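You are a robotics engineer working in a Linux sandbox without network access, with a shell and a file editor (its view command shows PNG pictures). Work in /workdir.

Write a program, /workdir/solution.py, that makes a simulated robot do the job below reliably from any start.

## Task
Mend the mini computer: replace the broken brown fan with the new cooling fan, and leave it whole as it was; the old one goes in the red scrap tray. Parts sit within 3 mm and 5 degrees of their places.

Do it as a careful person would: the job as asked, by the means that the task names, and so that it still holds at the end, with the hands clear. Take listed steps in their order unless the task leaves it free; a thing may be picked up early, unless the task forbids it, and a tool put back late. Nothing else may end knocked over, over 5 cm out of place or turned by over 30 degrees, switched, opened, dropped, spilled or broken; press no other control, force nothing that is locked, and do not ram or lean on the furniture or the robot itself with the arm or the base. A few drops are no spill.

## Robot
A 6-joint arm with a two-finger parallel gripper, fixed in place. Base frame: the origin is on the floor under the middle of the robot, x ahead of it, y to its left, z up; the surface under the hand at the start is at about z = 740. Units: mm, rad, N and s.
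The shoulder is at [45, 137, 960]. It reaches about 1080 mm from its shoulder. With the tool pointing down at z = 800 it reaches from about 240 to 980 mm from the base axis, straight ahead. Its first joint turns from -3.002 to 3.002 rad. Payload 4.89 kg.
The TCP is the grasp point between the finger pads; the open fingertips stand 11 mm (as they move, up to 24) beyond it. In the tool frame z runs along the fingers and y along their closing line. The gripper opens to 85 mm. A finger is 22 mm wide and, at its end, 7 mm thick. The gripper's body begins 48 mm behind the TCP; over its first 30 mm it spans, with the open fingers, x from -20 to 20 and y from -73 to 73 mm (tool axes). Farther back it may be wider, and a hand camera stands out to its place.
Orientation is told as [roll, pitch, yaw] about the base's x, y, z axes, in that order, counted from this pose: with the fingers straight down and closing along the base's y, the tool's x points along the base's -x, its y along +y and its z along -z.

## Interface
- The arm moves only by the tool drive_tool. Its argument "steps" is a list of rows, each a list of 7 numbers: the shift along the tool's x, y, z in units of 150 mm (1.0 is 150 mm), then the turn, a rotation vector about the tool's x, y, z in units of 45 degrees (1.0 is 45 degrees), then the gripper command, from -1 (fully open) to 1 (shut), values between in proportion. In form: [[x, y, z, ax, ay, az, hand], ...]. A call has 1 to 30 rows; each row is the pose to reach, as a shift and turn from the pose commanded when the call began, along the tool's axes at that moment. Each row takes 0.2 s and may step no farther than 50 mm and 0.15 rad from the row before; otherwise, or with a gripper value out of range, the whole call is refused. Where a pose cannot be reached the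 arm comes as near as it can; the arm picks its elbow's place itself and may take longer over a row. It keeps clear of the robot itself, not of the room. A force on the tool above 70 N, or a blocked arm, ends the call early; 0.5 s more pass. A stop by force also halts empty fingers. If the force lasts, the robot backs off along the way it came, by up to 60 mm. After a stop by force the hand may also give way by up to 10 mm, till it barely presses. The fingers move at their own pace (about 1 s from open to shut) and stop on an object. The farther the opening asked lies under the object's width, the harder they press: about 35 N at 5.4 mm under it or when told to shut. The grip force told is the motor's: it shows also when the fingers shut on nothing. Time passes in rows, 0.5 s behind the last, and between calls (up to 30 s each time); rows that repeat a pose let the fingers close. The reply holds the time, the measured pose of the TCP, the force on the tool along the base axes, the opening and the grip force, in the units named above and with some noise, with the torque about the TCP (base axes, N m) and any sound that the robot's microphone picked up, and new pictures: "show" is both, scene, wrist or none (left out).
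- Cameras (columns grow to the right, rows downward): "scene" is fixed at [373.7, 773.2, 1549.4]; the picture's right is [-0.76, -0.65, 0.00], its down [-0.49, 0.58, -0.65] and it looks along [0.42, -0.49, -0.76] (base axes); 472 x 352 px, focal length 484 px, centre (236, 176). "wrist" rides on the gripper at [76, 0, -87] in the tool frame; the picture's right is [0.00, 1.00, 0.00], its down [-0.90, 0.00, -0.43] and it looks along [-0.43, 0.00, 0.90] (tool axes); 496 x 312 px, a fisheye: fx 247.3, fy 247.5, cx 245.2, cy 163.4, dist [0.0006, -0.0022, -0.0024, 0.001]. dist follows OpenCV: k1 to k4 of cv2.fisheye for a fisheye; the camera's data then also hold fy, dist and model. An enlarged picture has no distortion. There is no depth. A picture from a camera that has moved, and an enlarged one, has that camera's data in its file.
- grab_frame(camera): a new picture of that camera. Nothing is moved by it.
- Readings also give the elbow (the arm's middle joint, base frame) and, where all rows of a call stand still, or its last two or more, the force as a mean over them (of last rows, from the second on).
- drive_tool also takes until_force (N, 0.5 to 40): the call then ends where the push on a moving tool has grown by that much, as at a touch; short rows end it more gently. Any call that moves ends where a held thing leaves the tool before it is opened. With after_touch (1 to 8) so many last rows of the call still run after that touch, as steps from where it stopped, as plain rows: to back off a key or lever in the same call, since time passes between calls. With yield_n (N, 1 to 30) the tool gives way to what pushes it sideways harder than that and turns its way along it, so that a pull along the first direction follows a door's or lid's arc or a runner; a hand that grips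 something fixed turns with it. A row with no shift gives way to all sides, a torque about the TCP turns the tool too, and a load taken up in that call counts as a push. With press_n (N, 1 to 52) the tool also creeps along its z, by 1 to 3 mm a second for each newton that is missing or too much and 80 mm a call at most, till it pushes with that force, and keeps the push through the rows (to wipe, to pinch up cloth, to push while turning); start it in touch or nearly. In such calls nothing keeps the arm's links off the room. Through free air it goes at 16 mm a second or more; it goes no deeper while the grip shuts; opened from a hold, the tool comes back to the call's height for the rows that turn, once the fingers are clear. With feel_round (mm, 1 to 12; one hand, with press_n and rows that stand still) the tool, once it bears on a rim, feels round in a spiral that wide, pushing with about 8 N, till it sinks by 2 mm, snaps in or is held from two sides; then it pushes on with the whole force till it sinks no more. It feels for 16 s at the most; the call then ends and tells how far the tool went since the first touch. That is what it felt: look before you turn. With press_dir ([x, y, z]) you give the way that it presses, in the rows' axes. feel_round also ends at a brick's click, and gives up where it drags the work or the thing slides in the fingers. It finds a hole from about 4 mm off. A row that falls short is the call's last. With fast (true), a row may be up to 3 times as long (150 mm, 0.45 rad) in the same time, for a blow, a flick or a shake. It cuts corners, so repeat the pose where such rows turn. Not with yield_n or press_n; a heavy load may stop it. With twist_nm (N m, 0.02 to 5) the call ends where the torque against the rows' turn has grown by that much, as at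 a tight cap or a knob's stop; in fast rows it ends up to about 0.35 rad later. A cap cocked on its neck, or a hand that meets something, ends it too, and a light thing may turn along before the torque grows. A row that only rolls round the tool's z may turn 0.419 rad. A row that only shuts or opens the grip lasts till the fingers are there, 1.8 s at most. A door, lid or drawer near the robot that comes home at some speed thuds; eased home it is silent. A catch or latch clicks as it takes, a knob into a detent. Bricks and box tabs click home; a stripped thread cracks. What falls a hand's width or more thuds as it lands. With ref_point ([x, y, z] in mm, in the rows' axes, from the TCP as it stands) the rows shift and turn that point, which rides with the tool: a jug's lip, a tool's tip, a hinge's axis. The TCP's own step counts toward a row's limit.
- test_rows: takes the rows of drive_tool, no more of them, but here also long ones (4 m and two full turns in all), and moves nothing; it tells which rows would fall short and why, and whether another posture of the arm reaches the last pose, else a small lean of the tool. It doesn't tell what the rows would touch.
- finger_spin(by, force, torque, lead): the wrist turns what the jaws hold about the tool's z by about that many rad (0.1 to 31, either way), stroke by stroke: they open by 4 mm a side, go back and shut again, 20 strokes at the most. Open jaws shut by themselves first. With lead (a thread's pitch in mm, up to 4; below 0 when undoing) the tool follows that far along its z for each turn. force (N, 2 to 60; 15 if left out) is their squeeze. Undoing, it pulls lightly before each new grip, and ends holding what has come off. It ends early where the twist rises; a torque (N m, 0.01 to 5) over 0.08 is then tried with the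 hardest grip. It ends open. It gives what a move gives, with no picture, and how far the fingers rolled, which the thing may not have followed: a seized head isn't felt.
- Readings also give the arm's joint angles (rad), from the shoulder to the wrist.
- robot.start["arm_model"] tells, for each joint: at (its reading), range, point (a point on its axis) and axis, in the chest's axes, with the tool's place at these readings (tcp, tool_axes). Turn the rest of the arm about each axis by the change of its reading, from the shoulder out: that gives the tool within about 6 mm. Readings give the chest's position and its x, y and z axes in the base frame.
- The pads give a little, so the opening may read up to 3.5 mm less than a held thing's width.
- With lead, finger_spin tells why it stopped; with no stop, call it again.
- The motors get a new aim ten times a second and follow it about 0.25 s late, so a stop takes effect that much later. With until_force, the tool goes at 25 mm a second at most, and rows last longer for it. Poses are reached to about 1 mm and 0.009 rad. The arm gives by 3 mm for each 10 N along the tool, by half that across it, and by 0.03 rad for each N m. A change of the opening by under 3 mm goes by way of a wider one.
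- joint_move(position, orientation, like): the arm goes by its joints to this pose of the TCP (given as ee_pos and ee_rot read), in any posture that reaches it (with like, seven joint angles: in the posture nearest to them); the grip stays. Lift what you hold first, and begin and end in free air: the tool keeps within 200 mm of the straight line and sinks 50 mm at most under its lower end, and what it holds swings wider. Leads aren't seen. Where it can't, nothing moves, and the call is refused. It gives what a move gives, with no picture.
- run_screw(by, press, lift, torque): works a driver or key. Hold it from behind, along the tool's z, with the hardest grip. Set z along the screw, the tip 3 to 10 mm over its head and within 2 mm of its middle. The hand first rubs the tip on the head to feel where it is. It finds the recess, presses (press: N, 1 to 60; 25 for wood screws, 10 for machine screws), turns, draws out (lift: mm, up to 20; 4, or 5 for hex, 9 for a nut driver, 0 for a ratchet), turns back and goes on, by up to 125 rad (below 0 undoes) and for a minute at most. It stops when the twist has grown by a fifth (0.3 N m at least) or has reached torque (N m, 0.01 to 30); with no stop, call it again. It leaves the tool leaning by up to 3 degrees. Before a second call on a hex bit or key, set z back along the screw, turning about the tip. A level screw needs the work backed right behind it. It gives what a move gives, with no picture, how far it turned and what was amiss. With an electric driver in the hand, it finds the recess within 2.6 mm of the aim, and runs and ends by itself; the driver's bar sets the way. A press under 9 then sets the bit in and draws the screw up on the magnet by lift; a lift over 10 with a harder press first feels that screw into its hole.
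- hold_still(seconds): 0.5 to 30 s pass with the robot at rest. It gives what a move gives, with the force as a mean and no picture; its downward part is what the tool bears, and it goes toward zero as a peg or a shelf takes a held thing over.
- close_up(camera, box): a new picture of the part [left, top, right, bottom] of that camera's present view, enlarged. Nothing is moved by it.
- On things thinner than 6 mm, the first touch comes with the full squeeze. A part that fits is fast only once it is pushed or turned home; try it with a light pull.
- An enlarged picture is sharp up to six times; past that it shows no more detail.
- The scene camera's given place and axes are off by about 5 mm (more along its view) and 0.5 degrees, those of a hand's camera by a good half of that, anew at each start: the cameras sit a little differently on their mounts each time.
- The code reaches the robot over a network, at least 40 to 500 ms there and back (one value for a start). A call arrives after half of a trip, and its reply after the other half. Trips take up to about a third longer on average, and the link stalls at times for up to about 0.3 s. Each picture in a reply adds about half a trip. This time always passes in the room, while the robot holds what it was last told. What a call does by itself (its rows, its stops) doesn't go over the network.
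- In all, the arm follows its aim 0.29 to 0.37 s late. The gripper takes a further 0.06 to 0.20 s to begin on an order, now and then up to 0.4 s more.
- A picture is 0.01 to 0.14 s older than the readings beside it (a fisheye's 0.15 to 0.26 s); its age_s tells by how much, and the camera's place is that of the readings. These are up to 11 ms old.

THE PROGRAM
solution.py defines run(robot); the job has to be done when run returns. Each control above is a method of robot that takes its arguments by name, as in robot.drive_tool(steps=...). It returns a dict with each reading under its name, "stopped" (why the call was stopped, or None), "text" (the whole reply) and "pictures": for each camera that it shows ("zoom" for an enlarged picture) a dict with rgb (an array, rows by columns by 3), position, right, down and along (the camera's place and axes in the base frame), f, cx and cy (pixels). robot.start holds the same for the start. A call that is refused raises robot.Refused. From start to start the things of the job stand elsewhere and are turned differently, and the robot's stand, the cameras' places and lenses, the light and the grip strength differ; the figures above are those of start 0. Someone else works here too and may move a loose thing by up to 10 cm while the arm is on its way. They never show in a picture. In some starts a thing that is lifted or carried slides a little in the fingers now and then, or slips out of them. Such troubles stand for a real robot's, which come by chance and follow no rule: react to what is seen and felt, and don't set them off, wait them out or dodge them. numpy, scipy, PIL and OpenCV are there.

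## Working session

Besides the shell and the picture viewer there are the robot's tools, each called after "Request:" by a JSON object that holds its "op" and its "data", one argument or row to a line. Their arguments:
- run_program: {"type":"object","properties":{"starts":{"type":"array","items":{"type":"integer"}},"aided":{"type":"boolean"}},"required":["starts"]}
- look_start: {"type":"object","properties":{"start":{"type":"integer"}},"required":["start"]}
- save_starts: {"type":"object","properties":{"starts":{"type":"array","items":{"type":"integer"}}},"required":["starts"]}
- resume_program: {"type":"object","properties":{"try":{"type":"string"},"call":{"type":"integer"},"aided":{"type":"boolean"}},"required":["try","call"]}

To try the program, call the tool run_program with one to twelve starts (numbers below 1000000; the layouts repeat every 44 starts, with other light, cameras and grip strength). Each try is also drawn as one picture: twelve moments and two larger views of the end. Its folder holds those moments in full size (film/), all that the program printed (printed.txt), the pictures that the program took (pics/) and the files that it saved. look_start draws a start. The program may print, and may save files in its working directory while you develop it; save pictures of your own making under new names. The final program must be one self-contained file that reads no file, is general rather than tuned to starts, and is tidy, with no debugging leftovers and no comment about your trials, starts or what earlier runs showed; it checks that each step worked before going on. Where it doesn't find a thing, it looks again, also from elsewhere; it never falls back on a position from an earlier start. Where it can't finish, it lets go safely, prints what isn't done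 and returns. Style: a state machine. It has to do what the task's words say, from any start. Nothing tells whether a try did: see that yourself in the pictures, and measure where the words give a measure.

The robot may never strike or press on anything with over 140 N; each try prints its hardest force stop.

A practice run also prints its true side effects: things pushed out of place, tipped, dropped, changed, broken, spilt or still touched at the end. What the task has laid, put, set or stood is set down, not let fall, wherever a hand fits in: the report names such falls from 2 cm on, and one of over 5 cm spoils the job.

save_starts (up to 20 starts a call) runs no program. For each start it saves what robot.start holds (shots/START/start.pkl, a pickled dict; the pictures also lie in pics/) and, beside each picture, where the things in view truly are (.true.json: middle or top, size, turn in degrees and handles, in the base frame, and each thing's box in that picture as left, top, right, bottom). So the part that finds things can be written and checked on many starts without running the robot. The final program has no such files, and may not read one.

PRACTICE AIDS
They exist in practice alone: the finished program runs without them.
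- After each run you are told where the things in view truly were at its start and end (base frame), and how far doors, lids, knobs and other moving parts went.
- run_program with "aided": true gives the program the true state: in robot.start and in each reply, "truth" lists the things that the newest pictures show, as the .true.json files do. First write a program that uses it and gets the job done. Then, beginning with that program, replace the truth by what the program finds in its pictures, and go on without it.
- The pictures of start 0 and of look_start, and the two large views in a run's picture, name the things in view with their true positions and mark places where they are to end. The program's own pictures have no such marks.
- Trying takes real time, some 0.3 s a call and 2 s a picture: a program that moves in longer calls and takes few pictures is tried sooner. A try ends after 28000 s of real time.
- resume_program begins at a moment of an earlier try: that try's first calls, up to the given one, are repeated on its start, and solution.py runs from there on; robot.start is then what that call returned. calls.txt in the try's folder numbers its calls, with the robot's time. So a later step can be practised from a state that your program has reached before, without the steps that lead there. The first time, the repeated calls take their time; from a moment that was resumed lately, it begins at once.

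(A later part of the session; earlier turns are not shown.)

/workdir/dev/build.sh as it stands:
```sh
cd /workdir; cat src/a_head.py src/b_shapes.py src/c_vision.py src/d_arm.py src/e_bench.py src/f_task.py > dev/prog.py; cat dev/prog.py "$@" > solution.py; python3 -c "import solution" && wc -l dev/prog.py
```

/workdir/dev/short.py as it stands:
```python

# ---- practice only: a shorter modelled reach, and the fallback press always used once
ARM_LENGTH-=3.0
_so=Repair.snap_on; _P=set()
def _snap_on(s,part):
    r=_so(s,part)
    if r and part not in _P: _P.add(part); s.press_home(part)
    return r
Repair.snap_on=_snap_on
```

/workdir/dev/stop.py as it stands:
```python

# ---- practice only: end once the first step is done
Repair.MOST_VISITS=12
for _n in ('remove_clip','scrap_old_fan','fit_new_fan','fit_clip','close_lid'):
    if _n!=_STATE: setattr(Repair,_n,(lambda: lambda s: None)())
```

Request:
{"op": "resume_program", "data": {
  "try": "030_start37",
  "call": 53,
  "aided": true
}}

```text
start 37: the program ran to its end; ended at 686 s after 170 calls; force stops 0; side effects: none; picture: runs/044_start37/film.png
truly, at the start (base frame, mm): mini computer case middle [337.0, 791.0, 770.0], turned -45.0 degrees; cooling fan middle [380.0, 501.0, 747.0], turned 122.0 degrees; vented lid middle [337.0, 791.0, 805.0], turned -45.0 degrees; red scrap tray top [520.0, 624.0, 744.0], turned -116.0 degrees; red scrap tray middle [520.0, 624.0, 752.0], turned -116.0 degrees
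truly, at the end (base frame, mm): mini computer case middle [339.0, 796.0, 770.0], turned -42.0 degrees; cooling fan middle [380.0, 501.0, 747.0], turned 122.0 degrees; blue fan clip middle [138.0, 791.0, 747.0], turned -43.0 degrees; vented lid middle [209.0, 600.0, 752.0], turned -45.0 degrees; broken brown fan middle [340.0, 796.0, 773.0], turned -43.0 degrees; red scrap tray top [520.0, 624.0, 744.0], turned -116.0 degrees
Trouble with the step to take the fan clip off: the part slipped out of the fingers
Trouble with the step to take the fan clip off: the clip was hemmed in and had to be drawn aside
Trouble with the step to take the fan clip off: the fingers met something on their way to the clip
Trouble with the step to take the fan clip off: the clip was hemmed in and had to be drawn aside
Trouble with the step to take the fan clip off: the fingers met something on their way to the clip
Trouble with the step to take the fan clip off: the clip was hemmed in and had to be drawn aside
Done: the new fan is in, the computer is closed and the old fan is in the tray.
```

```bash
cd /workdir; grep -n "grip w\|FALLEN 25\|TRUTH blue\|TRUTH mini\|TRUTH bro\|TROUBLE\|drag\|stopped\|fit#.* case" runs/044_start37/log.txt | cut -c1-170 | head -70
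```

```text
1:  88.8 c1           TRUTH mini computer case [337.0, 791.0, 770.0] -45.0 0
3:  88.8 c1           TRUTH blue fan clip [295.0, 816.0, 762.0] 154.0 98
5:  88.8 c1           TRUTH broken brown fan [337.0, 791.0, 773.0] -45.0 0
28: 146.9 c21     fit#1 clip   295.4  815.6  761.6 yaw   63.4 tilt 96.8 q 0.77 FALLEN 25.0 10s
30: 146.9 c21    grip w 33.4 o 49.4 at [ 0. 27.  9.] rel tilt 90   306.4  810.3  787.7 yaw  -26.3 tilt  6.8 cost 24.9
35: 175.2 c26          TRUTH mini computer case [338.0, 793.0, 770.0] -44.0 0
36: 175.2 c26          TRUTH blue fan clip [295.0, 812.0, 763.0] 135.0 99
37: 175.2 c26          TRUTH broken brown fan [338.0, 793.0, 774.0] -46.0 1
39: 176.9 c27          TRUTH mini computer case [340.0, 796.0, 773.0] -42.0 3
40: 176.9 c27          TRUTH blue fan clip [296.0, 813.0, 770.0] 128.0 98
41: 176.9 c27          TRUTH broken brown fan [341.0, 797.0, 778.0] -44.0 7
43: 179.3 c27    TROUBLE the part slipped out of the fingers
47: 179.3 c28          TRUTH mini computer case [339.0, 795.0, 770.0] -42.0 0
48: 179.3 c28          TRUTH blue fan clip [300.0, 812.0, 761.0] 141.0 113
49: 179.3 c28          TRUTH broken brown fan [340.0, 795.0, 773.0] -43.0 0
54: 190.6 c33     fit#2 case   337.4  792.3  770.0 yaw  -42.1 tilt  0.0 q 0.71 e0.67 
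71: 233.1 c45     fit#4 clip   300.9  811.8  760.2 yaw   51.0 tilt 112.1 q 0.83 FALLEN 25.0 10s
73: 233.1 c45    grip w 33.4 o 49.4 at [ 0. 27.  9.] rel tilt 90   315.4  800.1  782.2 yaw  141.0 tilt 22.1 cost 166.6
74: 233.1 c45  drag clip
78: 261.8 c49        drive   294.6  811.4  795.4 yaw  134.5 tilt  8.0 err [-2.8 -0.5 22. ] F [1.4, -0.8, 1.1] o 0.2  stopped in row 24: the force on the tool changed by a
79: 261.8 c50          TRUTH blue fan clip [297.0, 814.0, 764.0] -41.0 81
80: 266.4 c50        drive   287.0  820.1  794.9 yaw  134.5 tilt  8.1 err [ 7.4 -7.5 -0.5] F [0.2, -0.3, 1.3] o 0.2  stopped in row 20: the force on the tool changed by a
81: 266.4 c51          TRUTH blue fan clip [300.0, 811.0, 761.0] 138.0 113
84: 272.3 c53    TROUBLE the clip was hemmed in and had to be drawn aside
105: 314.9 c67     fit#6 clip   300.3  811.0  759.6 yaw   48.1 tilt 110.4 q 0.79 FALLEN 25.0 10s
107: 314.9 c67    grip w 33.4 o 49.4 at [ 0. 27.  9.] rel tilt 90   313.7  799.0  782.2 yaw  138.1 tilt 20.4 cost 156.5
109: 328.4 c69          TRUTH broken brown fan [339.0, 796.0, 773.0] -43.0 0
110: 333.1 c69        drive   319.6  794.4  804.6 yaw  138.1 tilt 20.3 err [ 5.9 -4.6 22.4] F [-1.1, 0.5, 1.4] o 49.2  stopped in row 20: the force on the tool changed by
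111: 333.1 c69    TROUBLE the fingers met something on their way to the clip
118: 343.2 c74     fit#7 case   337.5  792.5  770.0 yaw  -42.1 tilt  0.0 q 0.71 e0.68 
135: 385.1 c86     fit#9 clip   300.4  811.1  759.9 yaw   48.3 tilt 110.5 q 0.78 FALLEN 25.0 9s
137: 385.1 c86    grip w 33.4 o 49.4 at [ 0. 27.  9.] rel tilt 90   313.8  799.0  782.4 yaw  -41.8 tilt 20.5 cost 156.8
138: 385.1 c86  drag clip
142: 411.7 c90        drive   294.6  812.1  795.3 yaw  134.6 tilt  8.2 err [-2.4  1.  22.2] F [-0.4, 0.7, 1.1] o 0.0  stopped in row 24: the force on the tool changed by 
143: 411.7 c91          TRUTH blue fan clip [302.0, 813.0, 761.0] 137.0 113
144: 418.1 c91        drive   297.0  839.9  785.8 yaw  134.7 tilt  8.1 err [ 2.2 -2.3 -9.5] F [-0.2, -0.2, 0.4] o 0.0  stopped in row 29: the force on the tool changed by
147: 424.1 c94    TROUBLE the clip was hemmed in and had to be drawn aside
168: 466.8 c108    fit#11 clip   302.4  813.2  758.9 yaw   47.5 tilt 112.3 q 0.81 FALLEN 25.0 9s
170: 466.8 c108   grip w 33.4 o 49.4 at [ 0. 27.  9.] rel tilt 90   316.1  800.5  780.8 yaw  -42.6 tilt 22.3 cost 183.9
173: 492.5 c111       drive   323.0  794.8  804.4 yaw  -42.3 tilt 22.4 err [ 6.9 -5.7 23.6] F [-1.0, -0.2, 0.5] o 49.3  stopped in row 21: the force on the tool changed b
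174: 492.5 c111   TROUBLE the fingers met something on their way to the clip
178: 492.5 c112         TRUTH broken brown fan [340.0, 796.0, 773.0] -43.0 0
182: 502.4 c116    fit#12 case   339.6  794.9  770.0 yaw  -41.9 tilt  0.0 q 0.76 e0.74 
199: 544.3 c128    fit#14 clip   302.2  813.1  759.4 yaw   47.4 tilt 111.8 q 0.81 FALLEN 25.0 9s
201: 544.3 c128   grip w 33.4 o 49.4 at [ 0. 27.  9.] rel tilt 90   315.8  800.5  781.5 yaw  137.3 tilt 21.8 cost 191.5
202: 544.3 c128 drag clip
205: 560.9 c131         TRUTH blue fan clip [301.0, 814.0, 761.0] 134.0 112
206: 566.4 c131       drive   296.4  812.1  796.3 yaw   48.2 tilt  8.1 err [-2.4 -0.8 23.7] F [0.8, 0.7, 0.4] o 0.0  stopped in row 24: the force on the tool changed by a
207: 566.4 c132         TRUTH mini computer case [339.0, 796.0, 770.0] -42.0 0
208: 566.4 c132         TRUTH blue fan clip [300.0, 825.0, 766.0] -43.0 43
209: 573.2 c132       drive   296.1  840.7  793.1 yaw   48.2 tilt  8.0 err [ 1.6 -3.1 -3.2] F [-0.5, 0.9, 0.3] o 0.0  stopped in row 30: the force on the tool changed by 
210: 573.2 c133         TRUTH blue fan clip [295.0, 829.0, 762.0] -43.0 0
213: 579.1 c135   TROUBLE the clip was hemmed in and had to be drawn aside
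234: 623.6 c149    fit#16 clip   296.2  828.5  761.5 yaw   46.8 tilt  3.9 q 0.77 FALLEN 25.0 9s
236: 623.6 c149   grip w 33.4 o 49.4 at [ 0.  0. 21.] rel tilt 0   297.3  827.6  782.9 yaw  136.8 tilt  3.9 cost 1.5
240: 649.6 c153         TRUTH blue fan clip [296.0, 829.0, 763.0] -43.0 0
242: 651.2 c154         TRUTH blue fan clip [295.0, 829.0, 777.0] -43.0 0
244: 653.7 c155         TRUTH blue fan clip [296.0, 830.0, 825.0] -43.0 0
249: 655.7 c157         TRUTH blue fan clip [130.0, 798.0, 822.0] -43.0 12
253: 660.1 c159         TRUTH blue fan clip [137.0, 792.0, 749.0] -43.0 12
254: 666.8 c159       drive   135.7  793.2  769.5 yaw  136.7 tilt  7.6 err [-1.2  1.5 16.6] F [-0.4, 0.5, 1.2] o 33.9  stopped in row 27: the force on the tool changed by
259: 666.8 c161         TRUTH blue fan clip [138.0, 791.0, 747.0] -43.0 0
```

```bash
cd /workdir; rm -rf dev/src_v7; cp -r src dev/src_v7; python3 dev/mkres.py 030_start24 87 scrap_old_fan && sh dev/build.sh dev/hook.py dev/resume.py dev/stop.py
```

```text
1364 dev/prog.py
```

Request:
{"op": "resume_program", "data": {
  "try": "030_start24",
  "call": 87,
  "aided": true
}}

```text
start 24: the program ran to its end; ended at 511 s after 95 calls; force stops 0; side effects: none; picture: runs/045_start24/film.png
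truly, at the start (base frame, mm): mini computer case middle [703.0, 641.0, 770.0], turned -64.0 degrees; cooling fan middle [653.0, 454.0, 747.0], turned 67.0 degrees; vented lid middle [703.0, 641.0, 805.0], turned -64.0 degrees; red scrap tray top [596.0, 267.0, 744.0], turned -122.0 degrees; red scrap tray middle [596.0, 267.0, 752.0], turned -122.0 degrees
truly, at the end (base frame, mm): mini computer case middle [705.0, 645.0, 770.0], turned -67.0 degrees; cooling fan middle [653.0, 454.0, 747.0], turned 67.0 degrees; blue fan clip middle [734.0, 542.0, 747.0], turned -63.0 degrees; vented lid middle [499.0, 551.0, 752.0], turned -64.0 degrees; broken brown fan middle [597.0, 267.0, 751.0], turned 148.0 degrees; red scrap tray top [596.0, 267.0, 744.0], turned -122.0 degrees; red scrap tray middle [596.0, 267.0, 752.0], turned -122.0 degrees
Trouble with the step to put the old fan in the tray: the fingers missed the old fan
Trouble with the step to put the old fan in the tray: the old fan was hemmed in and had to be drawn aside
Done: the new fan is in, the computer is closed and the old fan is in the tray.
```

```bash
cd /workdir; sh dev/build.sh dev/hook.py dev/short.py
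```

```text
1364 dev/prog.py
```

Request:
{"op": "run_program", "data": {
  "starts": [10,24],
  "aided": true
}}

```text
start 10: the program ran to its end; ended at 323 s after 154 calls; force stops 0; side effects: none; picture: runs/046_start10/film.png
truly, at the start (base frame, mm): mini computer case middle [809.0, 525.0, 770.0], turned -70.0 degrees; cooling fan middle [679.0, 294.0, 747.0], turned 175.0 degrees; vented lid middle [809.0, 525.0, 805.0], turned -70.0 degrees; red scrap tray top [817.0, 310.0, 744.0], turned 86.0 degrees
truly, at the end (base frame, mm): mini computer case middle [809.0, 525.0, 770.0], turned -70.0 degrees; vented lid middle [809.0, 525.0, 805.0], turned -70.0 degrees; broken brown fan middle [819.0, 310.0, 751.0], turned -94.0 degrees; red scrap tray top [817.0, 310.0, 744.0], turned 86.0 degrees; red scrap tray middle [817.0, 310.0, 752.0], turned 86.0 degrees
Done: the new fan is in, the computer is closed and the old fan is in the tray.

start 24: the program ran to its end; ended at 341 s after 155 calls; force stops 0; side effects: none; picture: runs/046_start24/film.png
truly, at the start (base frame, mm): mini computer case middle [703.0, 641.0, 770.0], turned -64.0 degrees; cooling fan middle [653.0, 454.0, 747.0], turned 67.0 degrees; vented lid middle [703.0, 641.0, 805.0], turned -64.0 degrees; red scrap tray top [596.0, 267.0, 744.0], turned -122.0 degrees; red scrap tray middle [596.0, 267.0, 752.0], turned -122.0 degrees
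truly, at the end (base frame, mm): mini computer case middle [703.0, 641.0, 770.0], turned -64.0 degrees; vented lid middle [703.0, 641.0, 805.0], turned -64.0 degrees; broken brown fan middle [597.0, 267.0, 751.0], turned -122.0 degrees; red scrap tray top [596.0, 267.0, 744.0], turned -122.0 degrees; red scrap tray middle [596.0, 267.0, 752.0], turned -122.0 degrees
Done: the new fan is in, the computer is closed and the old fan is in the tray.
```

```bash
cd /workdir; sh dev/build.sh; md5sum solution.py; awk 'length>120' solution.py; ls runs | tail -3
```

```text
1364 dev/prog.py
66b6977aa8ec6cfa647bfc90b9172bd8  solution.py
045_start24
046_start10
046_start24
```

Request:
{"op": "run_program", "data": {
  "starts": [200,201,202,203,204,205,206,207,208,209,210,211]
}}

```text
start 200: the program ran to its end; ended at 278 s after 141 calls; force stops 0; side effects: none; picture: runs/047_start200/film.png
truly, at the start (base frame, mm): mini computer case middle [703.0, 641.0, 770.0], turned -64.0 degrees; cooling fan middle [653.0, 454.0, 747.0], turned 67.0 degrees; vented lid middle [703.0, 641.0, 805.0], turned -64.0 degrees; red scrap tray top [596.0, 267.0, 744.0], turned -122.0 degrees; red scrap tray middle [596.0, 267.0, 752.0], turned -122.0 degrees
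truly, at the end (base frame, mm): mini computer case middle [703.0, 641.0, 770.0], turned -64.0 degrees; vented lid middle [703.0, 641.0, 805.0], turned -64.0 degrees; broken brown fan middle [597.0, 267.0, 751.0], turned -122.0 degrees; red scrap tray top [596.0, 267.0, 744.0], turned -122.0 degrees; red scrap tray middle [596.0, 267.0, 752.0], turned -122.0 degrees
Done: the new fan is in, the computer is closed and the old fan is in the tray.

start 201: the program ran to its end; ended at 273 s after 141 calls; force stops 0; side effects: none; picture: runs/047_start201/film.png
truly, at the start (base frame, mm): mini computer case middle [723.0, 575.0, 770.0], turned -79.0 degrees; cooling fan middle [720.0, 417.0, 747.0], turned -82.0 degrees; vented lid middle [723.0, 575.0, 805.0], turned -79.0 degrees; red scrap tray top [774.0, 198.0, 744.0], turned -85.0 degrees; red scrap tray middle [774.0, 198.0, 752.0], turned -85.0 degrees
truly, at the end (base frame, mm): mini computer case middle [722.0, 575.0, 770.0], turned -79.0 degrees; vented lid middle [722.0, 575.0, 805.0], turned -79.0 degrees; broken brown fan middle [776.0, 198.0, 751.0], turned -85.0 degrees; red scrap tray top [774.0, 198.0, 744.0], turned -85.0 degrees; red scrap tray middle [774.0, 198.0, 752.0], turned -85.0 degrees
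Done: the new fan is in, the computer is closed and the old fan is in the tray.

start 202: the program ran to its end; ended at 294 s after 150 calls; force stops 0; side effects: none; picture: runs/047_start202/film.png
truly, at the start (base frame, mm): mini computer case middle [599.0, 487.0, 770.0], turned -148.0 degrees; cooling fan middle [650.0, 315.0, 747.0], turned -157.0 degrees; vented lid middle [599.0, 487.0, 805.0], turned -148.0 degrees; red scrap tray top [502.0, 230.0, 744.0], turned -90.0 degrees
truly, at the end (base frame, mm): mini computer case middle [599.0, 486.0, 770.0], turned -148.0 degrees; vented lid middle [599.0, 486.0, 805.0], turned -148.0 degrees; broken brown fan middle [502.0, 230.0, 751.0], turned -91.0 degrees; red scrap tray top [502.0, 230.0, 744.0], turned -90.0 degrees; red scrap tray middle [502.0, 230.0, 752.0], turned -90.0 degrees
Done: the new fan is in, the computer is closed and the old fan is in the tray.

start 203: the program ran to its end; ended at 334 s after 147 calls; force stops 0; side effects: none; picture: runs/047_start203/film.png
truly, at the start (base frame, mm): mini computer case middle [766.0, 413.0, 770.0], turned -108.0 degrees; cooling fan middle [621.0, 562.0, 747.0], turned 147.0 degrees; vented lid middle [766.0, 413.0, 805.0], turned -108.0 degrees; red scrap tray top [653.0, 150.0, 744.0], turned -121.0 degrees
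truly, at the end (base frame, mm): mini computer case middle [766.0, 413.0, 770.0], turned -108.0 degrees; vented lid middle [766.0, 413.0, 805.0], turned -108.0 degrees; broken brown fan middle [654.0, 150.0, 751.0], turned -120.0 degrees; red scrap tray top [653.0, 150.0, 744.0], turned -121.0 degrees; red scrap tray middle [653.0, 150.0, 752.0], turned -121.0 degrees
Done: the new fan is in, the computer is closed and the old fan is in the tray.

start 204: the program ran to its end; ended at 290 s after 141 calls; force stops 0; side effects: none; picture: runs/047_start204/film.png
truly, at the start (base frame, mm): mini computer case middle [913.0, -27.0, 770.0], turned -131.0 degrees; cooling fan middle [749.0, -137.0, 747.0], turned 124.0 degrees; vented lid middle [913.0, -27.0, 805.0], turned -131.0 degrees; red scrap tray top [735.0, -374.0, 744.0], turned -127.0 degrees
truly, at the end (base frame, mm): mini computer case middle [913.0, -27.0, 770.0], turned -131.0 degrees; vented lid middle [913.0, -27.0, 805.0], turned -131.0 degrees; broken brown fan middle [737.0, -375.0, 751.0], turned -127.0 degrees; red scrap tray top [735.0, -374.0, 744.0], turned -127.0 degrees; red scrap tray middle [735.0, -374.0, 752.0], turned -127.0 degrees
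Done: the new fan is in, the computer is closed and the old fan is in the tray.

start 205: the program ran to its end; ended at 298 s after 147 calls; force stops 0; side effects: none; picture: runs/047_start205/film.png
truly, at the start (base frame, mm): mini computer case middle [577.0, 497.0, 770.0], turned -150.0 degrees; cooling fan middle [715.0, 316.0, 747.0], turned 119.0 degrees; vented lid middle [577.0, 497.0, 805.0], turned -150.0 degrees; red scrap tray top [789.0, 488.0, 744.0], turned 61.0 degrees
truly, at the end (base frame, mm): mini computer case middle [577.0, 497.0, 770.0], turned -150.0 degrees; vented lid middle [577.0, 497.0, 805.0], turned -150.0 degrees; broken brown fan middle [790.0, 488.0, 751.0], turned 61.0 degrees; red scrap tray top [789.0, 488.0, 744.0], turned 61.0 degrees; red scrap tray middle [789.0, 488.0, 752.0], turned 61.0 degrees
Done: the new fan is in, the computer is closed and the old fan is in the tray.

start 206: the program ran to its end; ended at 329 s after 156 calls; force stops 0; side effects: none; picture: runs/047_start206/film.png
truly, at the start (base frame, mm): mini computer case middle [747.0, 378.0, 770.0], turned -61.0 degrees; cooling fan middle [686.0, 209.0, 747.0], turned -161.0 degrees; vented lid middle [747.0, 378.0, 805.0], turned -61.0 degrees; red scrap tray top [718.0, 47.0, 744.0], turned -127.0 degrees; red scrap tray middle [718.0, 47.0, 752.0], turned -127.0 degrees
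truly, at the end (base frame, mm): mini computer case middle [746.0, 378.0, 770.0], turned -61.0 degrees; vented lid middle [746.0, 378.0, 805.0], turned -61.0 degrees; broken brown fan middle [716.0, 48.0, 751.0], turned -126.0 degrees; red scrap tray top [718.0, 47.0, 744.0], turned -127.0 degrees; red scrap tray middle [718.0, 47.0, 752.0], turned -127.0 degrees
Trouble with the step to fit the new fan: the new fan is no longer between the fingers
Done: the new fan is in, the computer is closed and the old fan is in the tray.

start 207: the program ran to its end; ended at 276 s after 141 calls; force stops 0; side effects: none; picture: runs/047_start207/film.png
truly, at the start (base frame, mm): mini computer case middle [550.0, 435.0, 770.0], turned -40.0 degrees; cooling fan middle [763.0, 261.0, 747.0], turned 90.0 degrees; vented lid middle [550.0, 435.0, 805.0], turned -40.0 degrees; red scrap tray top [629.0, 131.0, 744.0], turned -54.0 degrees; red scrap tray middle [629.0, 131.0, 752.0], turned -54.0 degrees
truly, at the end (base frame, mm): mini computer case middle [550.0, 435.0, 770.0], turned -40.0 degrees; vented lid middle [550.0, 435.0, 805.0], turned -40.0 degrees; broken brown fan middle [629.0, 132.0, 751.0], turned -55.0 degrees; red scrap tray top [629.0, 131.0, 744.0], turned -54.0 degrees; red scrap tray middle [629.0, 131.0, 752.0], turned -54.0 degrees
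Done: the new fan is in, the computer is closed and the old fan is in the tray.

start 208: the program ran to its end; ended at 291 s after 145 calls; force stops 0; side effects: none; picture: runs/047_start208/film.png
truly, at the start (base frame, mm): mini computer case middle [617.0, 540.0, 770.0], turned -70.0 degrees; cooling fan middle [645.0, 340.0, 747.0], turned 153.0 degrees; vented lid middle [617.0, 540.0, 805.0], turned -70.0 degrees; red scrap tray top [710.0, 196.0, 744.0], turned -80.0 degrees
truly, at the end (base frame, mm): mini computer case middle [617.0, 540.0, 770.0], turned -70.0 degrees; vented lid middle [617.0, 540.0, 805.0], turned -70.0 degrees; broken brown fan middle [711.0, 197.0, 751.0], turned -80.0 degrees; red scrap tray top [710.0, 196.0, 744.0], turned -80.0 degrees; red scrap tray middle [710.0, 196.0, 752.0], turned -80.0 degrees
Done: the new fan is in, the computer is closed and the old fan is in the tray.

start 209: the program ran to its end; ended at 272 s after 145 calls; force stops 0; side effects: none; picture: runs/047_start209/film.png
truly, at the start (base frame, mm): mini computer case middle [604.0, 620.0, 770.0], turned -97.0 degrees; cooling fan middle [766.0, 478.0, 747.0], turned 166.0 degrees; vented lid middle [604.0, 620.0, 805.0], turned -97.0 degrees; red scrap tray top [605.0, 332.0, 744.0], turned -98.0 degrees
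truly, at the end (base frame, mm): mini computer case middle [604.0, 620.0, 770.0], turned -97.0 degrees; vented lid middle [604.0, 620.0, 805.0], turned -97.0 degrees; broken brown fan middle [606.0, 332.0, 751.0], turned -98.0 degrees; red scrap tray top [605.0, 332.0, 744.0], turned -98.0 degrees; red scrap tray middle [605.0, 332.0, 752.0], turned -98.0 degrees
Done: the new fan is in, the computer is closed and the old fan is in the tray.

start 210: the program ran to its end; ended at 264 s after 140 calls; force stops 0; side effects: none; picture: runs/047_start210/film.png
truly, at the start (base frame, mm): mini computer case middle [640.0, 602.0, 770.0], turned -95.0 degrees; cooling fan middle [724.0, 374.0, 747.0], turned 100.0 degrees; vented lid middle [640.0, 602.0, 805.0], turned -95.0 degrees; red scrap tray top [590.0, 393.0, 744.0], turned -23.0 degrees
truly, at the end (base frame, mm): mini computer case middle [640.0, 602.0, 770.0], turned -95.0 degrees; vented lid middle [640.0, 602.0, 805.0], turned -95.0 degrees; broken brown fan middle [589.0, 392.0, 751.0], turned -23.0 degrees; red scrap tray top [590.0, 393.0, 744.0], turned -23.0 degrees; red scrap tray middle [590.0, 393.0, 752.0], turned -23.0 degrees
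Done: the new fan is in, the computer is closed and the old fan is in the tray.

start 211: the program ran to its end; ended at 305 s after 139 calls; force stops 0; side effects: none; picture: runs/047_start211/film.png
truly, at the start (base frame, mm): mini computer case middle [779.0, 432.0, 770.0], turned -90.0 degrees; cooling fan middle [636.0, 359.0, 747.0], turned 16.0 degrees; vented lid middle [779.0, 432.0, 805.0], turned -90.0 degrees; red scrap tray top [717.0, 151.0, 744.0], turned -102.0 degrees; red scrap tray middle [717.0, 151.0, 752.0], turned -102.0 degrees
truly, at the end (base frame, mm): mini computer case middle [779.0, 432.0, 770.0], turned -90.0 degrees; vented lid middle [779.0, 432.0, 805.0], turned -90.0 degrees; broken brown fan middle [719.0, 150.0, 751.0], turned -101.0 degrees; red scrap tray top [717.0, 151.0, 744.0], turned -102.0 degrees; red scrap tray middle [717.0, 151.0, 752.0], turned -102.0 degrees
Done: the new fan is in, the computer is closed and the old fan is in the tray.
```

View /workdir/runs/047_start206/film.png

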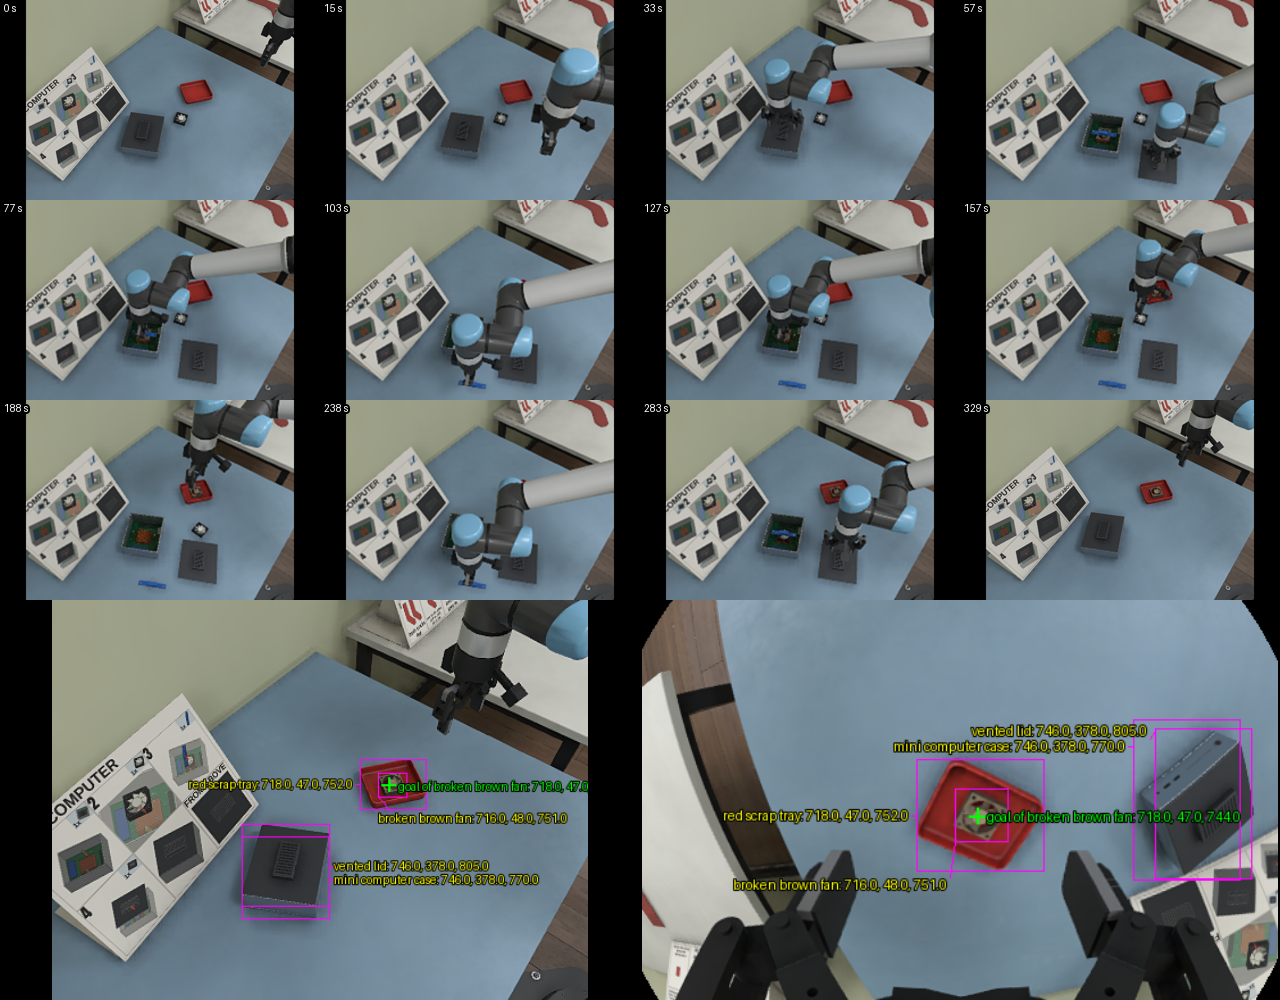

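```bash
cd /workdir; ls runs/047_start206 runs/047_start206/pics | head -80; cat dev/inside.py; md5sum solution.py
```

```text
runs/047_start206:
calls.txt
film
film.png
pics
printed.txt
solution.py

runs/047_start206/pics:
000_scene.json
000_scene.png
000_wrist.json
000_wrist.png
001_scene.json
001_scene.png
002_zoom.json
002_zoom.png
003_zoom.json
003_zoom.png
004_zoom.json
004_zoom.png
005_zoom.json
005_zoom.png
006_zoom.json
006_zoom.png
009_wrist.json
009_wrist.png
010_zoom.json
010_zoom.png
011_zoom.json
011_zoom.png
012_zoom.json
012_zoom.png
015_wrist.json
015_wrist.png
017_wrist.json
017_wrist.png
020_zoom.json
020_zoom.png
023_zoom.json
023_zoom.png
025_zoom.json
025_zoom.png
028_zoom.json
028_zoom.png
032_zoom.json
032_zoom.png
037_zoom.json
037_zoom.png
040_zoom.json
040_zoom.png
048_zoom.json
048_zoom.png
051_zoom.json
051_zoom.png
052_zoom.json
052_zoom.png
053_zoom.json
053_zoom.png
057_zoom.json
057_zoom.png
062_zoom.json
062_zoom.png
064_zoom.json
064_zoom.png
072_zoom.json
072_zoom.png
074_zoom.json
074_zoom.png
077_zoom.json
077_zoom.png
082_zoom.json
082_zoom.png
087_zoom.json
087_zoom.png
090_zoom.json
090_zoom.png
097_zoom.json
097_zoom.png
098_zoom.json
# the last picture of the open case (clip on) of each run, in one sheet
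import sys,glob,pickle,cv2,numpy as np
tiles=[]
for d in sorted(sum([glob.glob('runs/'+a+'*') for a in sys.argv[1:]],[]),key=lambda s:(s[5:8],int(s.split('start')[1]))):
    F=pickle.load(open(d+'/fits.pkl','rb'))
    f=[x for x in F if x[0]=='case'][-1]
    im=cv2.imdecode(f[1][0][0]['rgb'],1)[...,::-1]
    s=min(320/im.shape[1],240/im.shape[0]); im=cv2.resize(im,None,fx=s,fy=s,interpolation=cv2.INTER_AREA)
    im=(255*(im/255.)**0.7).astype(np.uint8)
    t=np.zeros((240,320,3),np.uint8); t[:im.shape[0],:im.shape[1]]=im
    cv2.putText(t,d.split('start')[1],(4,18),0,0.6,(0,255,255),2); tiles.append(t)
while len(tiles)%4: tiles.append(np.zeros_like(tiles[0]))
cv2.imwrite('dev/s.png',np.vstack([np.hstack(tiles[i:i+4]) for i in range(0,len(tiles),4)]))
66b6977aa8ec6cfa647bfc90b9172bd8  solution.py
```

```bash
cd /workdir; cat > dev/inside2.py <<'E'
# the last picture of the open case of each clean run, in one sheet
import sys,glob,cv2,numpy as np
tiles=[]
for d in sorted(sum([glob.glob('runs/'+a+'*') for a in sys.argv[1:]],[]),key=lambda s:int(s.split('start')[1])):
    for f in sorted(glob.glob(d+'/pics/*_zoom.png'),reverse=True):
        im=cv2.imread(f); b,g,r=np.moveaxis(im.astype(float)+4,-1,0)
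        if ((g>1.35*r)&(g>1.2*b)).mean()>0.06: break
    s=min(320/im.shape[1],240/im.shape[0]); im=cv2.resize(im,None,fx=s,fy=s,interpolation=cv2.INTER_AREA)
    im=(255*(im/255.)**0.7).astype(np.uint8)
    t=np.zeros((240,320,3),np.uint8); t[:im.shape[0],:im.shape[1]]=im
    cv2.putText(t,d.split('start')[1]+' c'+f.split('/')[-1][:3],(4,18),0,0.6,(0,255,255),2); tiles.append(t)
while len(tiles)%4: tiles.append(np.zeros_like(tiles[0]))
cv2.imwrite('dev/s.png',np.vstack([np.hstack(tiles[i:i+4]) for i in range(0,len(tiles),4)]))
E
python3 dev/inside2.py 047_
```

```text
(no output)
```

View /workdir/dev/s.png

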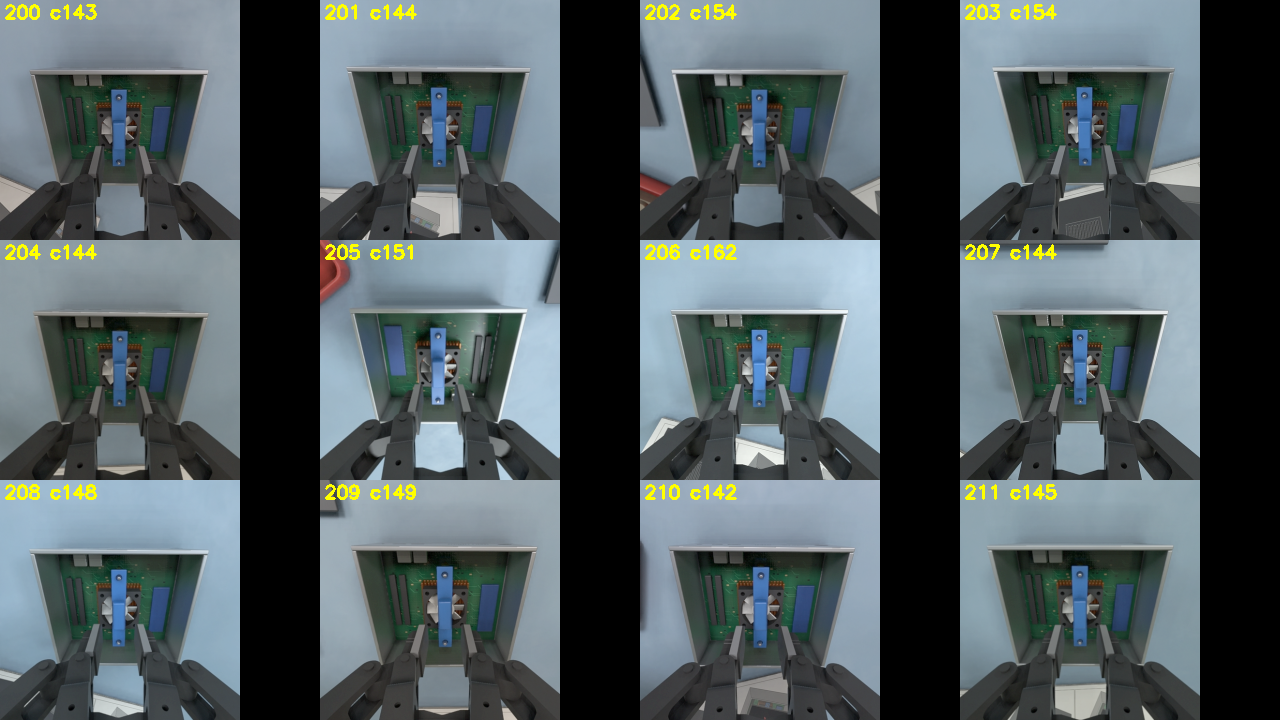

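Request:
{"op": "run_program", "data": {
  "starts": [212,213,214,215,216,217,218,219,220,221,222,223]
}}

```text
start 212: the program ran to its end; ended at 302 s after 139 calls; force stops 0; side effects: none; picture: runs/048_start212/film.png
truly, at the start (base frame, mm): mini computer case middle [612.0, 443.0, 770.0], turned -134.0 degrees; cooling fan middle [664.0, 285.0, 747.0], turned 94.0 degrees; vented lid middle [612.0, 443.0, 805.0], turned -134.0 degrees; red scrap tray top [825.0, 133.0, 744.0], turned -54.0 degrees
truly, at the end (base frame, mm): mini computer case middle [611.0, 443.0, 770.0], turned -134.0 degrees; vented lid middle [611.0, 443.0, 805.0], turned -134.0 degrees; broken brown fan middle [824.0, 132.0, 751.0], turned -54.0 degrees; red scrap tray top [825.0, 133.0, 744.0], turned -54.0 degrees; red scrap tray middle [825.0, 133.0, 752.0], turned -54.0 degrees
Done: the new fan is in, the computer is closed and the old fan is in the tray.

start 213: the program ran to its end; ended at 342 s after 168 calls; force stops 0; side effects: none; picture: runs/048_start213/film.png
truly, at the start (base frame, mm): mini computer case middle [337.0, 791.0, 770.0], turned -45.0 degrees; cooling fan middle [380.0, 501.0, 747.0], turned 122.0 degrees; vented lid middle [337.0, 791.0, 805.0], turned -45.0 degrees; red scrap tray top [520.0, 624.0, 744.0], turned -116.0 degrees; red scrap tray middle [520.0, 624.0, 752.0], turned -116.0 degrees
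truly, at the end (base frame, mm): mini computer case middle [337.0, 790.0, 770.0], turned -45.0 degrees; vented lid middle [337.0, 790.0, 805.0], turned -45.0 degrees; broken brown fan middle [521.0, 625.0, 751.0], turned -116.0 degrees; red scrap tray top [520.0, 624.0, 744.0], turned -116.0 degrees; red scrap tray middle [520.0, 624.0, 752.0], turned -116.0 degrees
Trouble with the step to put the clip back: stopped in row 9: the held thing left the tool; the commanded pose is now the measured one
Done: the new fan is in, the computer is closed and the old fan is in the tray.

start 214: the program ran to its end; ended at 306 s after 145 calls; force stops 0; side effects: none; picture: runs/048_start214/film.png
truly, at the start (base frame, mm): mini computer case middle [779.0, 474.0, 770.0], turned -142.0 degrees; cooling fan middle [676.0, 255.0, 747.0], turned 72.0 degrees; vented lid middle [779.0, 474.0, 805.0], turned -142.0 degrees; red scrap tray top [798.0, 186.0, 744.0], turned -111.0 degrees; red scrap tray middle [798.0, 186.0, 752.0], turned -111.0 degrees
truly, at the end (base frame, mm): mini computer case middle [779.0, 474.0, 770.0], turned -142.0 degrees; vented lid middle [779.0, 474.0, 805.0], turned -142.0 degrees; broken brown fan middle [799.0, 187.0, 751.0], turned -111.0 degrees; red scrap tray top [798.0, 186.0, 744.0], turned -111.0 degrees; red scrap tray middle [798.0, 186.0, 752.0], turned -111.0 degrees
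Done: the new fan is in, the computer is closed and the old fan is in the tray.

start 215: the program ran to its end; ended at 334 s after 142 calls; force stops 0; side effects: none; picture: runs/048_start215/film.png
truly, at the start (base frame, mm): mini computer case middle [615.0, 520.0, 770.0], turned -64.0 degrees; cooling fan middle [697.0, 372.0, 747.0], turned -99.0 degrees; vented lid middle [615.0, 520.0, 805.0], turned -64.0 degrees; red scrap tray top [755.0, 158.0, 744.0], turned -67.0 degrees
truly, at the end (base frame, mm): mini computer case middle [615.0, 520.0, 770.0], turned -64.0 degrees; vented lid middle [615.0, 520.0, 805.0], turned -64.0 degrees; broken brown fan middle [752.0, 157.0, 751.0], turned -67.0 degrees; red scrap tray top [755.0, 158.0, 744.0], turned -67.0 degrees; red scrap tray middle [755.0, 158.0, 752.0], turned -67.0 degrees
Done: the new fan is in, the computer is closed and the old fan is in the tray.

start 216: the program ran to its end; ended at 298 s after 143 calls; force stops 0; side effects: none; picture: runs/048_start216/film.png
truly, at the start (base frame, mm): mini computer case middle [682.0, 493.0, 770.0], turned -122.0 degrees; cooling fan middle [641.0, 273.0, 747.0], turned -48.0 degrees; vented lid middle [682.0, 493.0, 805.0], turned -122.0 degrees; red scrap tray top [802.0, 242.0, 744.0], turned -63.0 degrees; red scrap tray middle [802.0, 242.0, 752.0], turned -63.0 degrees
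truly, at the end (base frame, mm): mini computer case middle [682.0, 493.0, 770.0], turned -122.0 degrees; vented lid middle [682.0, 493.0, 805.0], turned -122.0 degrees; broken brown fan middle [804.0, 243.0, 751.0], turned -63.0 degrees; red scrap tray top [802.0, 242.0, 744.0], turned -63.0 degrees; red scrap tray middle [802.0, 242.0, 752.0], turned -63.0 degrees
Done: the new fan is in, the computer is closed and the old fan is in the tray.

start 217: the program ran to its end; ended at 363 s after 158 calls; force stops 0; side effects: none; picture: runs/048_start217/film.png
truly, at the start (base frame, mm): mini computer case middle [656.0, 615.0, 770.0], turned -109.0 degrees; cooling fan middle [641.0, 405.0, 747.0], turned -37.0 degrees; vented lid middle [656.0, 615.0, 805.0], turned -109.0 degrees; red scrap tray top [688.0, 234.0, 744.0], turned -165.0 degrees
truly, at the end (base frame, mm): mini computer case middle [656.0, 615.0, 770.0], turned -109.0 degrees; vented lid middle [656.0, 615.0, 805.0], turned -109.0 degrees; broken brown fan middle [688.0, 235.0, 751.0], turned -165.0 degrees; red scrap tray top [688.0, 234.0, 744.0], turned -165.0 degrees; red scrap tray middle [688.0, 234.0, 752.0], turned -165.0 degrees
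Trouble with the step to put the lid back: the lid is no longer between the fingers
Done: the new fan is in, the computer is closed and the old fan is in the tray.

start 218: the program ran to its end; ended at 278 s after 140 calls; force stops 0; side effects: none; picture: runs/048_start218/film.png
truly, at the start (base frame, mm): mini computer case middle [659.0, 527.0, 770.0], turned -51.0 degrees; cooling fan middle [727.0, 344.0, 747.0], turned 14.0 degrees; vented lid middle [659.0, 527.0, 805.0], turned -51.0 degrees; red scrap tray top [753.0, 204.0, 744.0], turned 76.0 degrees; red scrap tray middle [753.0, 204.0, 752.0], turned 76.0 degrees
truly, at the end (base frame, mm): mini computer case middle [659.0, 527.0, 770.0], turned -51.0 degrees; vented lid middle [659.0, 527.0, 805.0], turned -51.0 degrees; broken brown fan middle [755.0, 204.0, 751.0], turned -104.0 degrees; red scrap tray top [753.0, 204.0, 744.0], turned 76.0 degrees; red scrap tray middle [753.0, 204.0, 752.0], turned 76.0 degrees
Done: the new fan is in, the computer is closed and the old fan is in the tray.

start 219: the program ran to its end; ended at 334 s after 143 calls; force stops 0; side effects: none; picture: runs/048_start219/film.png
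truly, at the start (base frame, mm): mini computer case middle [769.0, 568.0, 770.0], turned -36.0 degrees; cooling fan middle [687.0, 357.0, 747.0], turned 80.0 degrees; vented lid middle [769.0, 568.0, 805.0], turned -36.0 degrees; red scrap tray top [843.0, 96.0, 744.0], turned -98.0 degrees
truly, at the end (base frame, mm): mini computer case middle [769.0, 568.0, 770.0], turned -36.0 degrees; vented lid middle [769.0, 568.0, 805.0], turned -36.0 degrees; broken brown fan middle [845.0, 96.0, 751.0], turned -98.0 degrees; red scrap tray top [843.0, 96.0, 744.0], turned -98.0 degrees; red scrap tray middle [843.0, 96.0, 752.0], turned -98.0 degrees
Done: the new fan is in, the computer is closed and the old fan is in the tray.

start 220: the program ran to its end; ended at 300 s after 156 calls; force stops 0; side effects: none; picture: runs/048_start220/film.png
truly, at the start (base frame, mm): mini computer case middle [781.0, 527.0, 770.0], turned -123.0 degrees; cooling fan middle [688.0, 366.0, 747.0], turned -113.0 degrees; vented lid middle [781.0, 527.0, 805.0], turned -123.0 degrees; red scrap tray top [765.0, 236.0, 744.0], turned 76.0 degrees
truly, at the end (base frame, mm): mini computer case middle [780.0, 527.0, 770.0], turned -124.0 degrees; vented lid middle [780.0, 527.0, 805.0], turned -123.0 degrees; broken brown fan middle [766.0, 236.0, 751.0], turned -104.0 degrees; red scrap tray top [765.0, 236.0, 744.0], turned 76.0 degrees; red scrap tray middle [765.0, 236.0, 752.0], turned 76.0 degrees
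Trouble with the step to put the lid back: the lid is no longer between the fingers
Done: the new fan is in, the computer is closed and the old fan is in the tray.

start 221: the program ran to its end; ended at 325 s after 156 calls; force stops 0; side effects: none; picture: runs/048_start221/film.png
truly, at the start (base frame, mm): mini computer case middle [699.0, 642.0, 770.0], turned -110.0 degrees; cooling fan middle [675.0, 477.0, 747.0], turned -67.0 degrees; vented lid middle [699.0, 642.0, 805.0], turned -110.0 degrees; red scrap tray top [600.0, 237.0, 744.0], turned -76.0 degrees; red scrap tray middle [600.0, 237.0, 752.0], turned -76.0 degrees
truly, at the end (base frame, mm): mini computer case middle [698.0, 641.0, 770.0], turned -110.0 degrees; vented lid middle [698.0, 641.0, 805.0], turned -109.0 degrees; broken brown fan middle [601.0, 238.0, 751.0], turned -76.0 degrees; red scrap tray top [600.0, 237.0, 744.0], turned -76.0 degrees; red scrap tray middle [600.0, 237.0, 752.0], turned -76.0 degrees
Trouble with the step to fit the new fan: the new fan is no longer between the fingers
Done: the new fan is in, the computer is closed and the old fan is in the tray.

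start 222: the program ran to its end; ended at 308 s after 156 calls; force stops 0; side effects: none; picture: runs/048_start222/film.png
truly, at the start (base frame, mm): mini computer case middle [544.0, 437.0, 770.0], turned -36.0 degrees; cooling fan middle [586.0, 267.0, 747.0], turned 97.0 degrees; vented lid middle [544.0, 437.0, 805.0], turned -36.0 degrees; red scrap tray top [775.0, 346.0, 744.0], turned -78.0 degrees
truly, at the end (base frame, mm): mini computer case middle [543.0, 437.0, 770.0], turned -36.0 degrees; vented lid middle [543.0, 437.0, 805.0], turned -36.0 degrees; broken brown fan middle [776.0, 346.0, 751.0], turned -78.0 degrees; red scrap tray top [775.0, 346.0, 744.0], turned -78.0 degrees; red scrap tray middle [775.0, 346.0, 752.0], turned -78.0 degrees
Trouble with the step to put the clip back: the clip is no longer between the fingers
Done: the new fan is in, the computer is closed and the old fan is in the tray.

start 223: the program ran to its end; ended at 371 s after 161 calls; force stops 0; side effects: none; picture: runs/048_start223/film.png
truly, at the start (base frame, mm): mini computer case middle [602.0, 616.0, 770.0], turned -134.0 degrees; cooling fan middle [669.0, 430.0, 747.0], turned 39.0 degrees; vented lid middle [602.0, 616.0, 805.0], turned -134.0 degrees; red scrap tray top [610.0, 267.0, 744.0], turned -122.0 degrees
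truly, at the end (base frame, mm): mini computer case middle [601.0, 616.0, 770.0], turned -134.0 degrees; vented lid middle [601.0, 616.0, 805.0], turned -134.0 degrees; broken brown fan middle [616.0, 264.0, 751.0], turned -122.0 degrees; red scrap tray top [610.0, 267.0, 744.0], turned -122.0 degrees; red scrap tray middle [610.0, 267.0, 752.0], turned -122.0 degrees
Trouble with the step to put the clip back: the clip is no longer between the fingers
Done: the new fan is in, the computer is closed and the old fan is in the tray.
```

```bash
cd /workdir; python3 dev/inside2.py 048_
```

```text
(no output)
```

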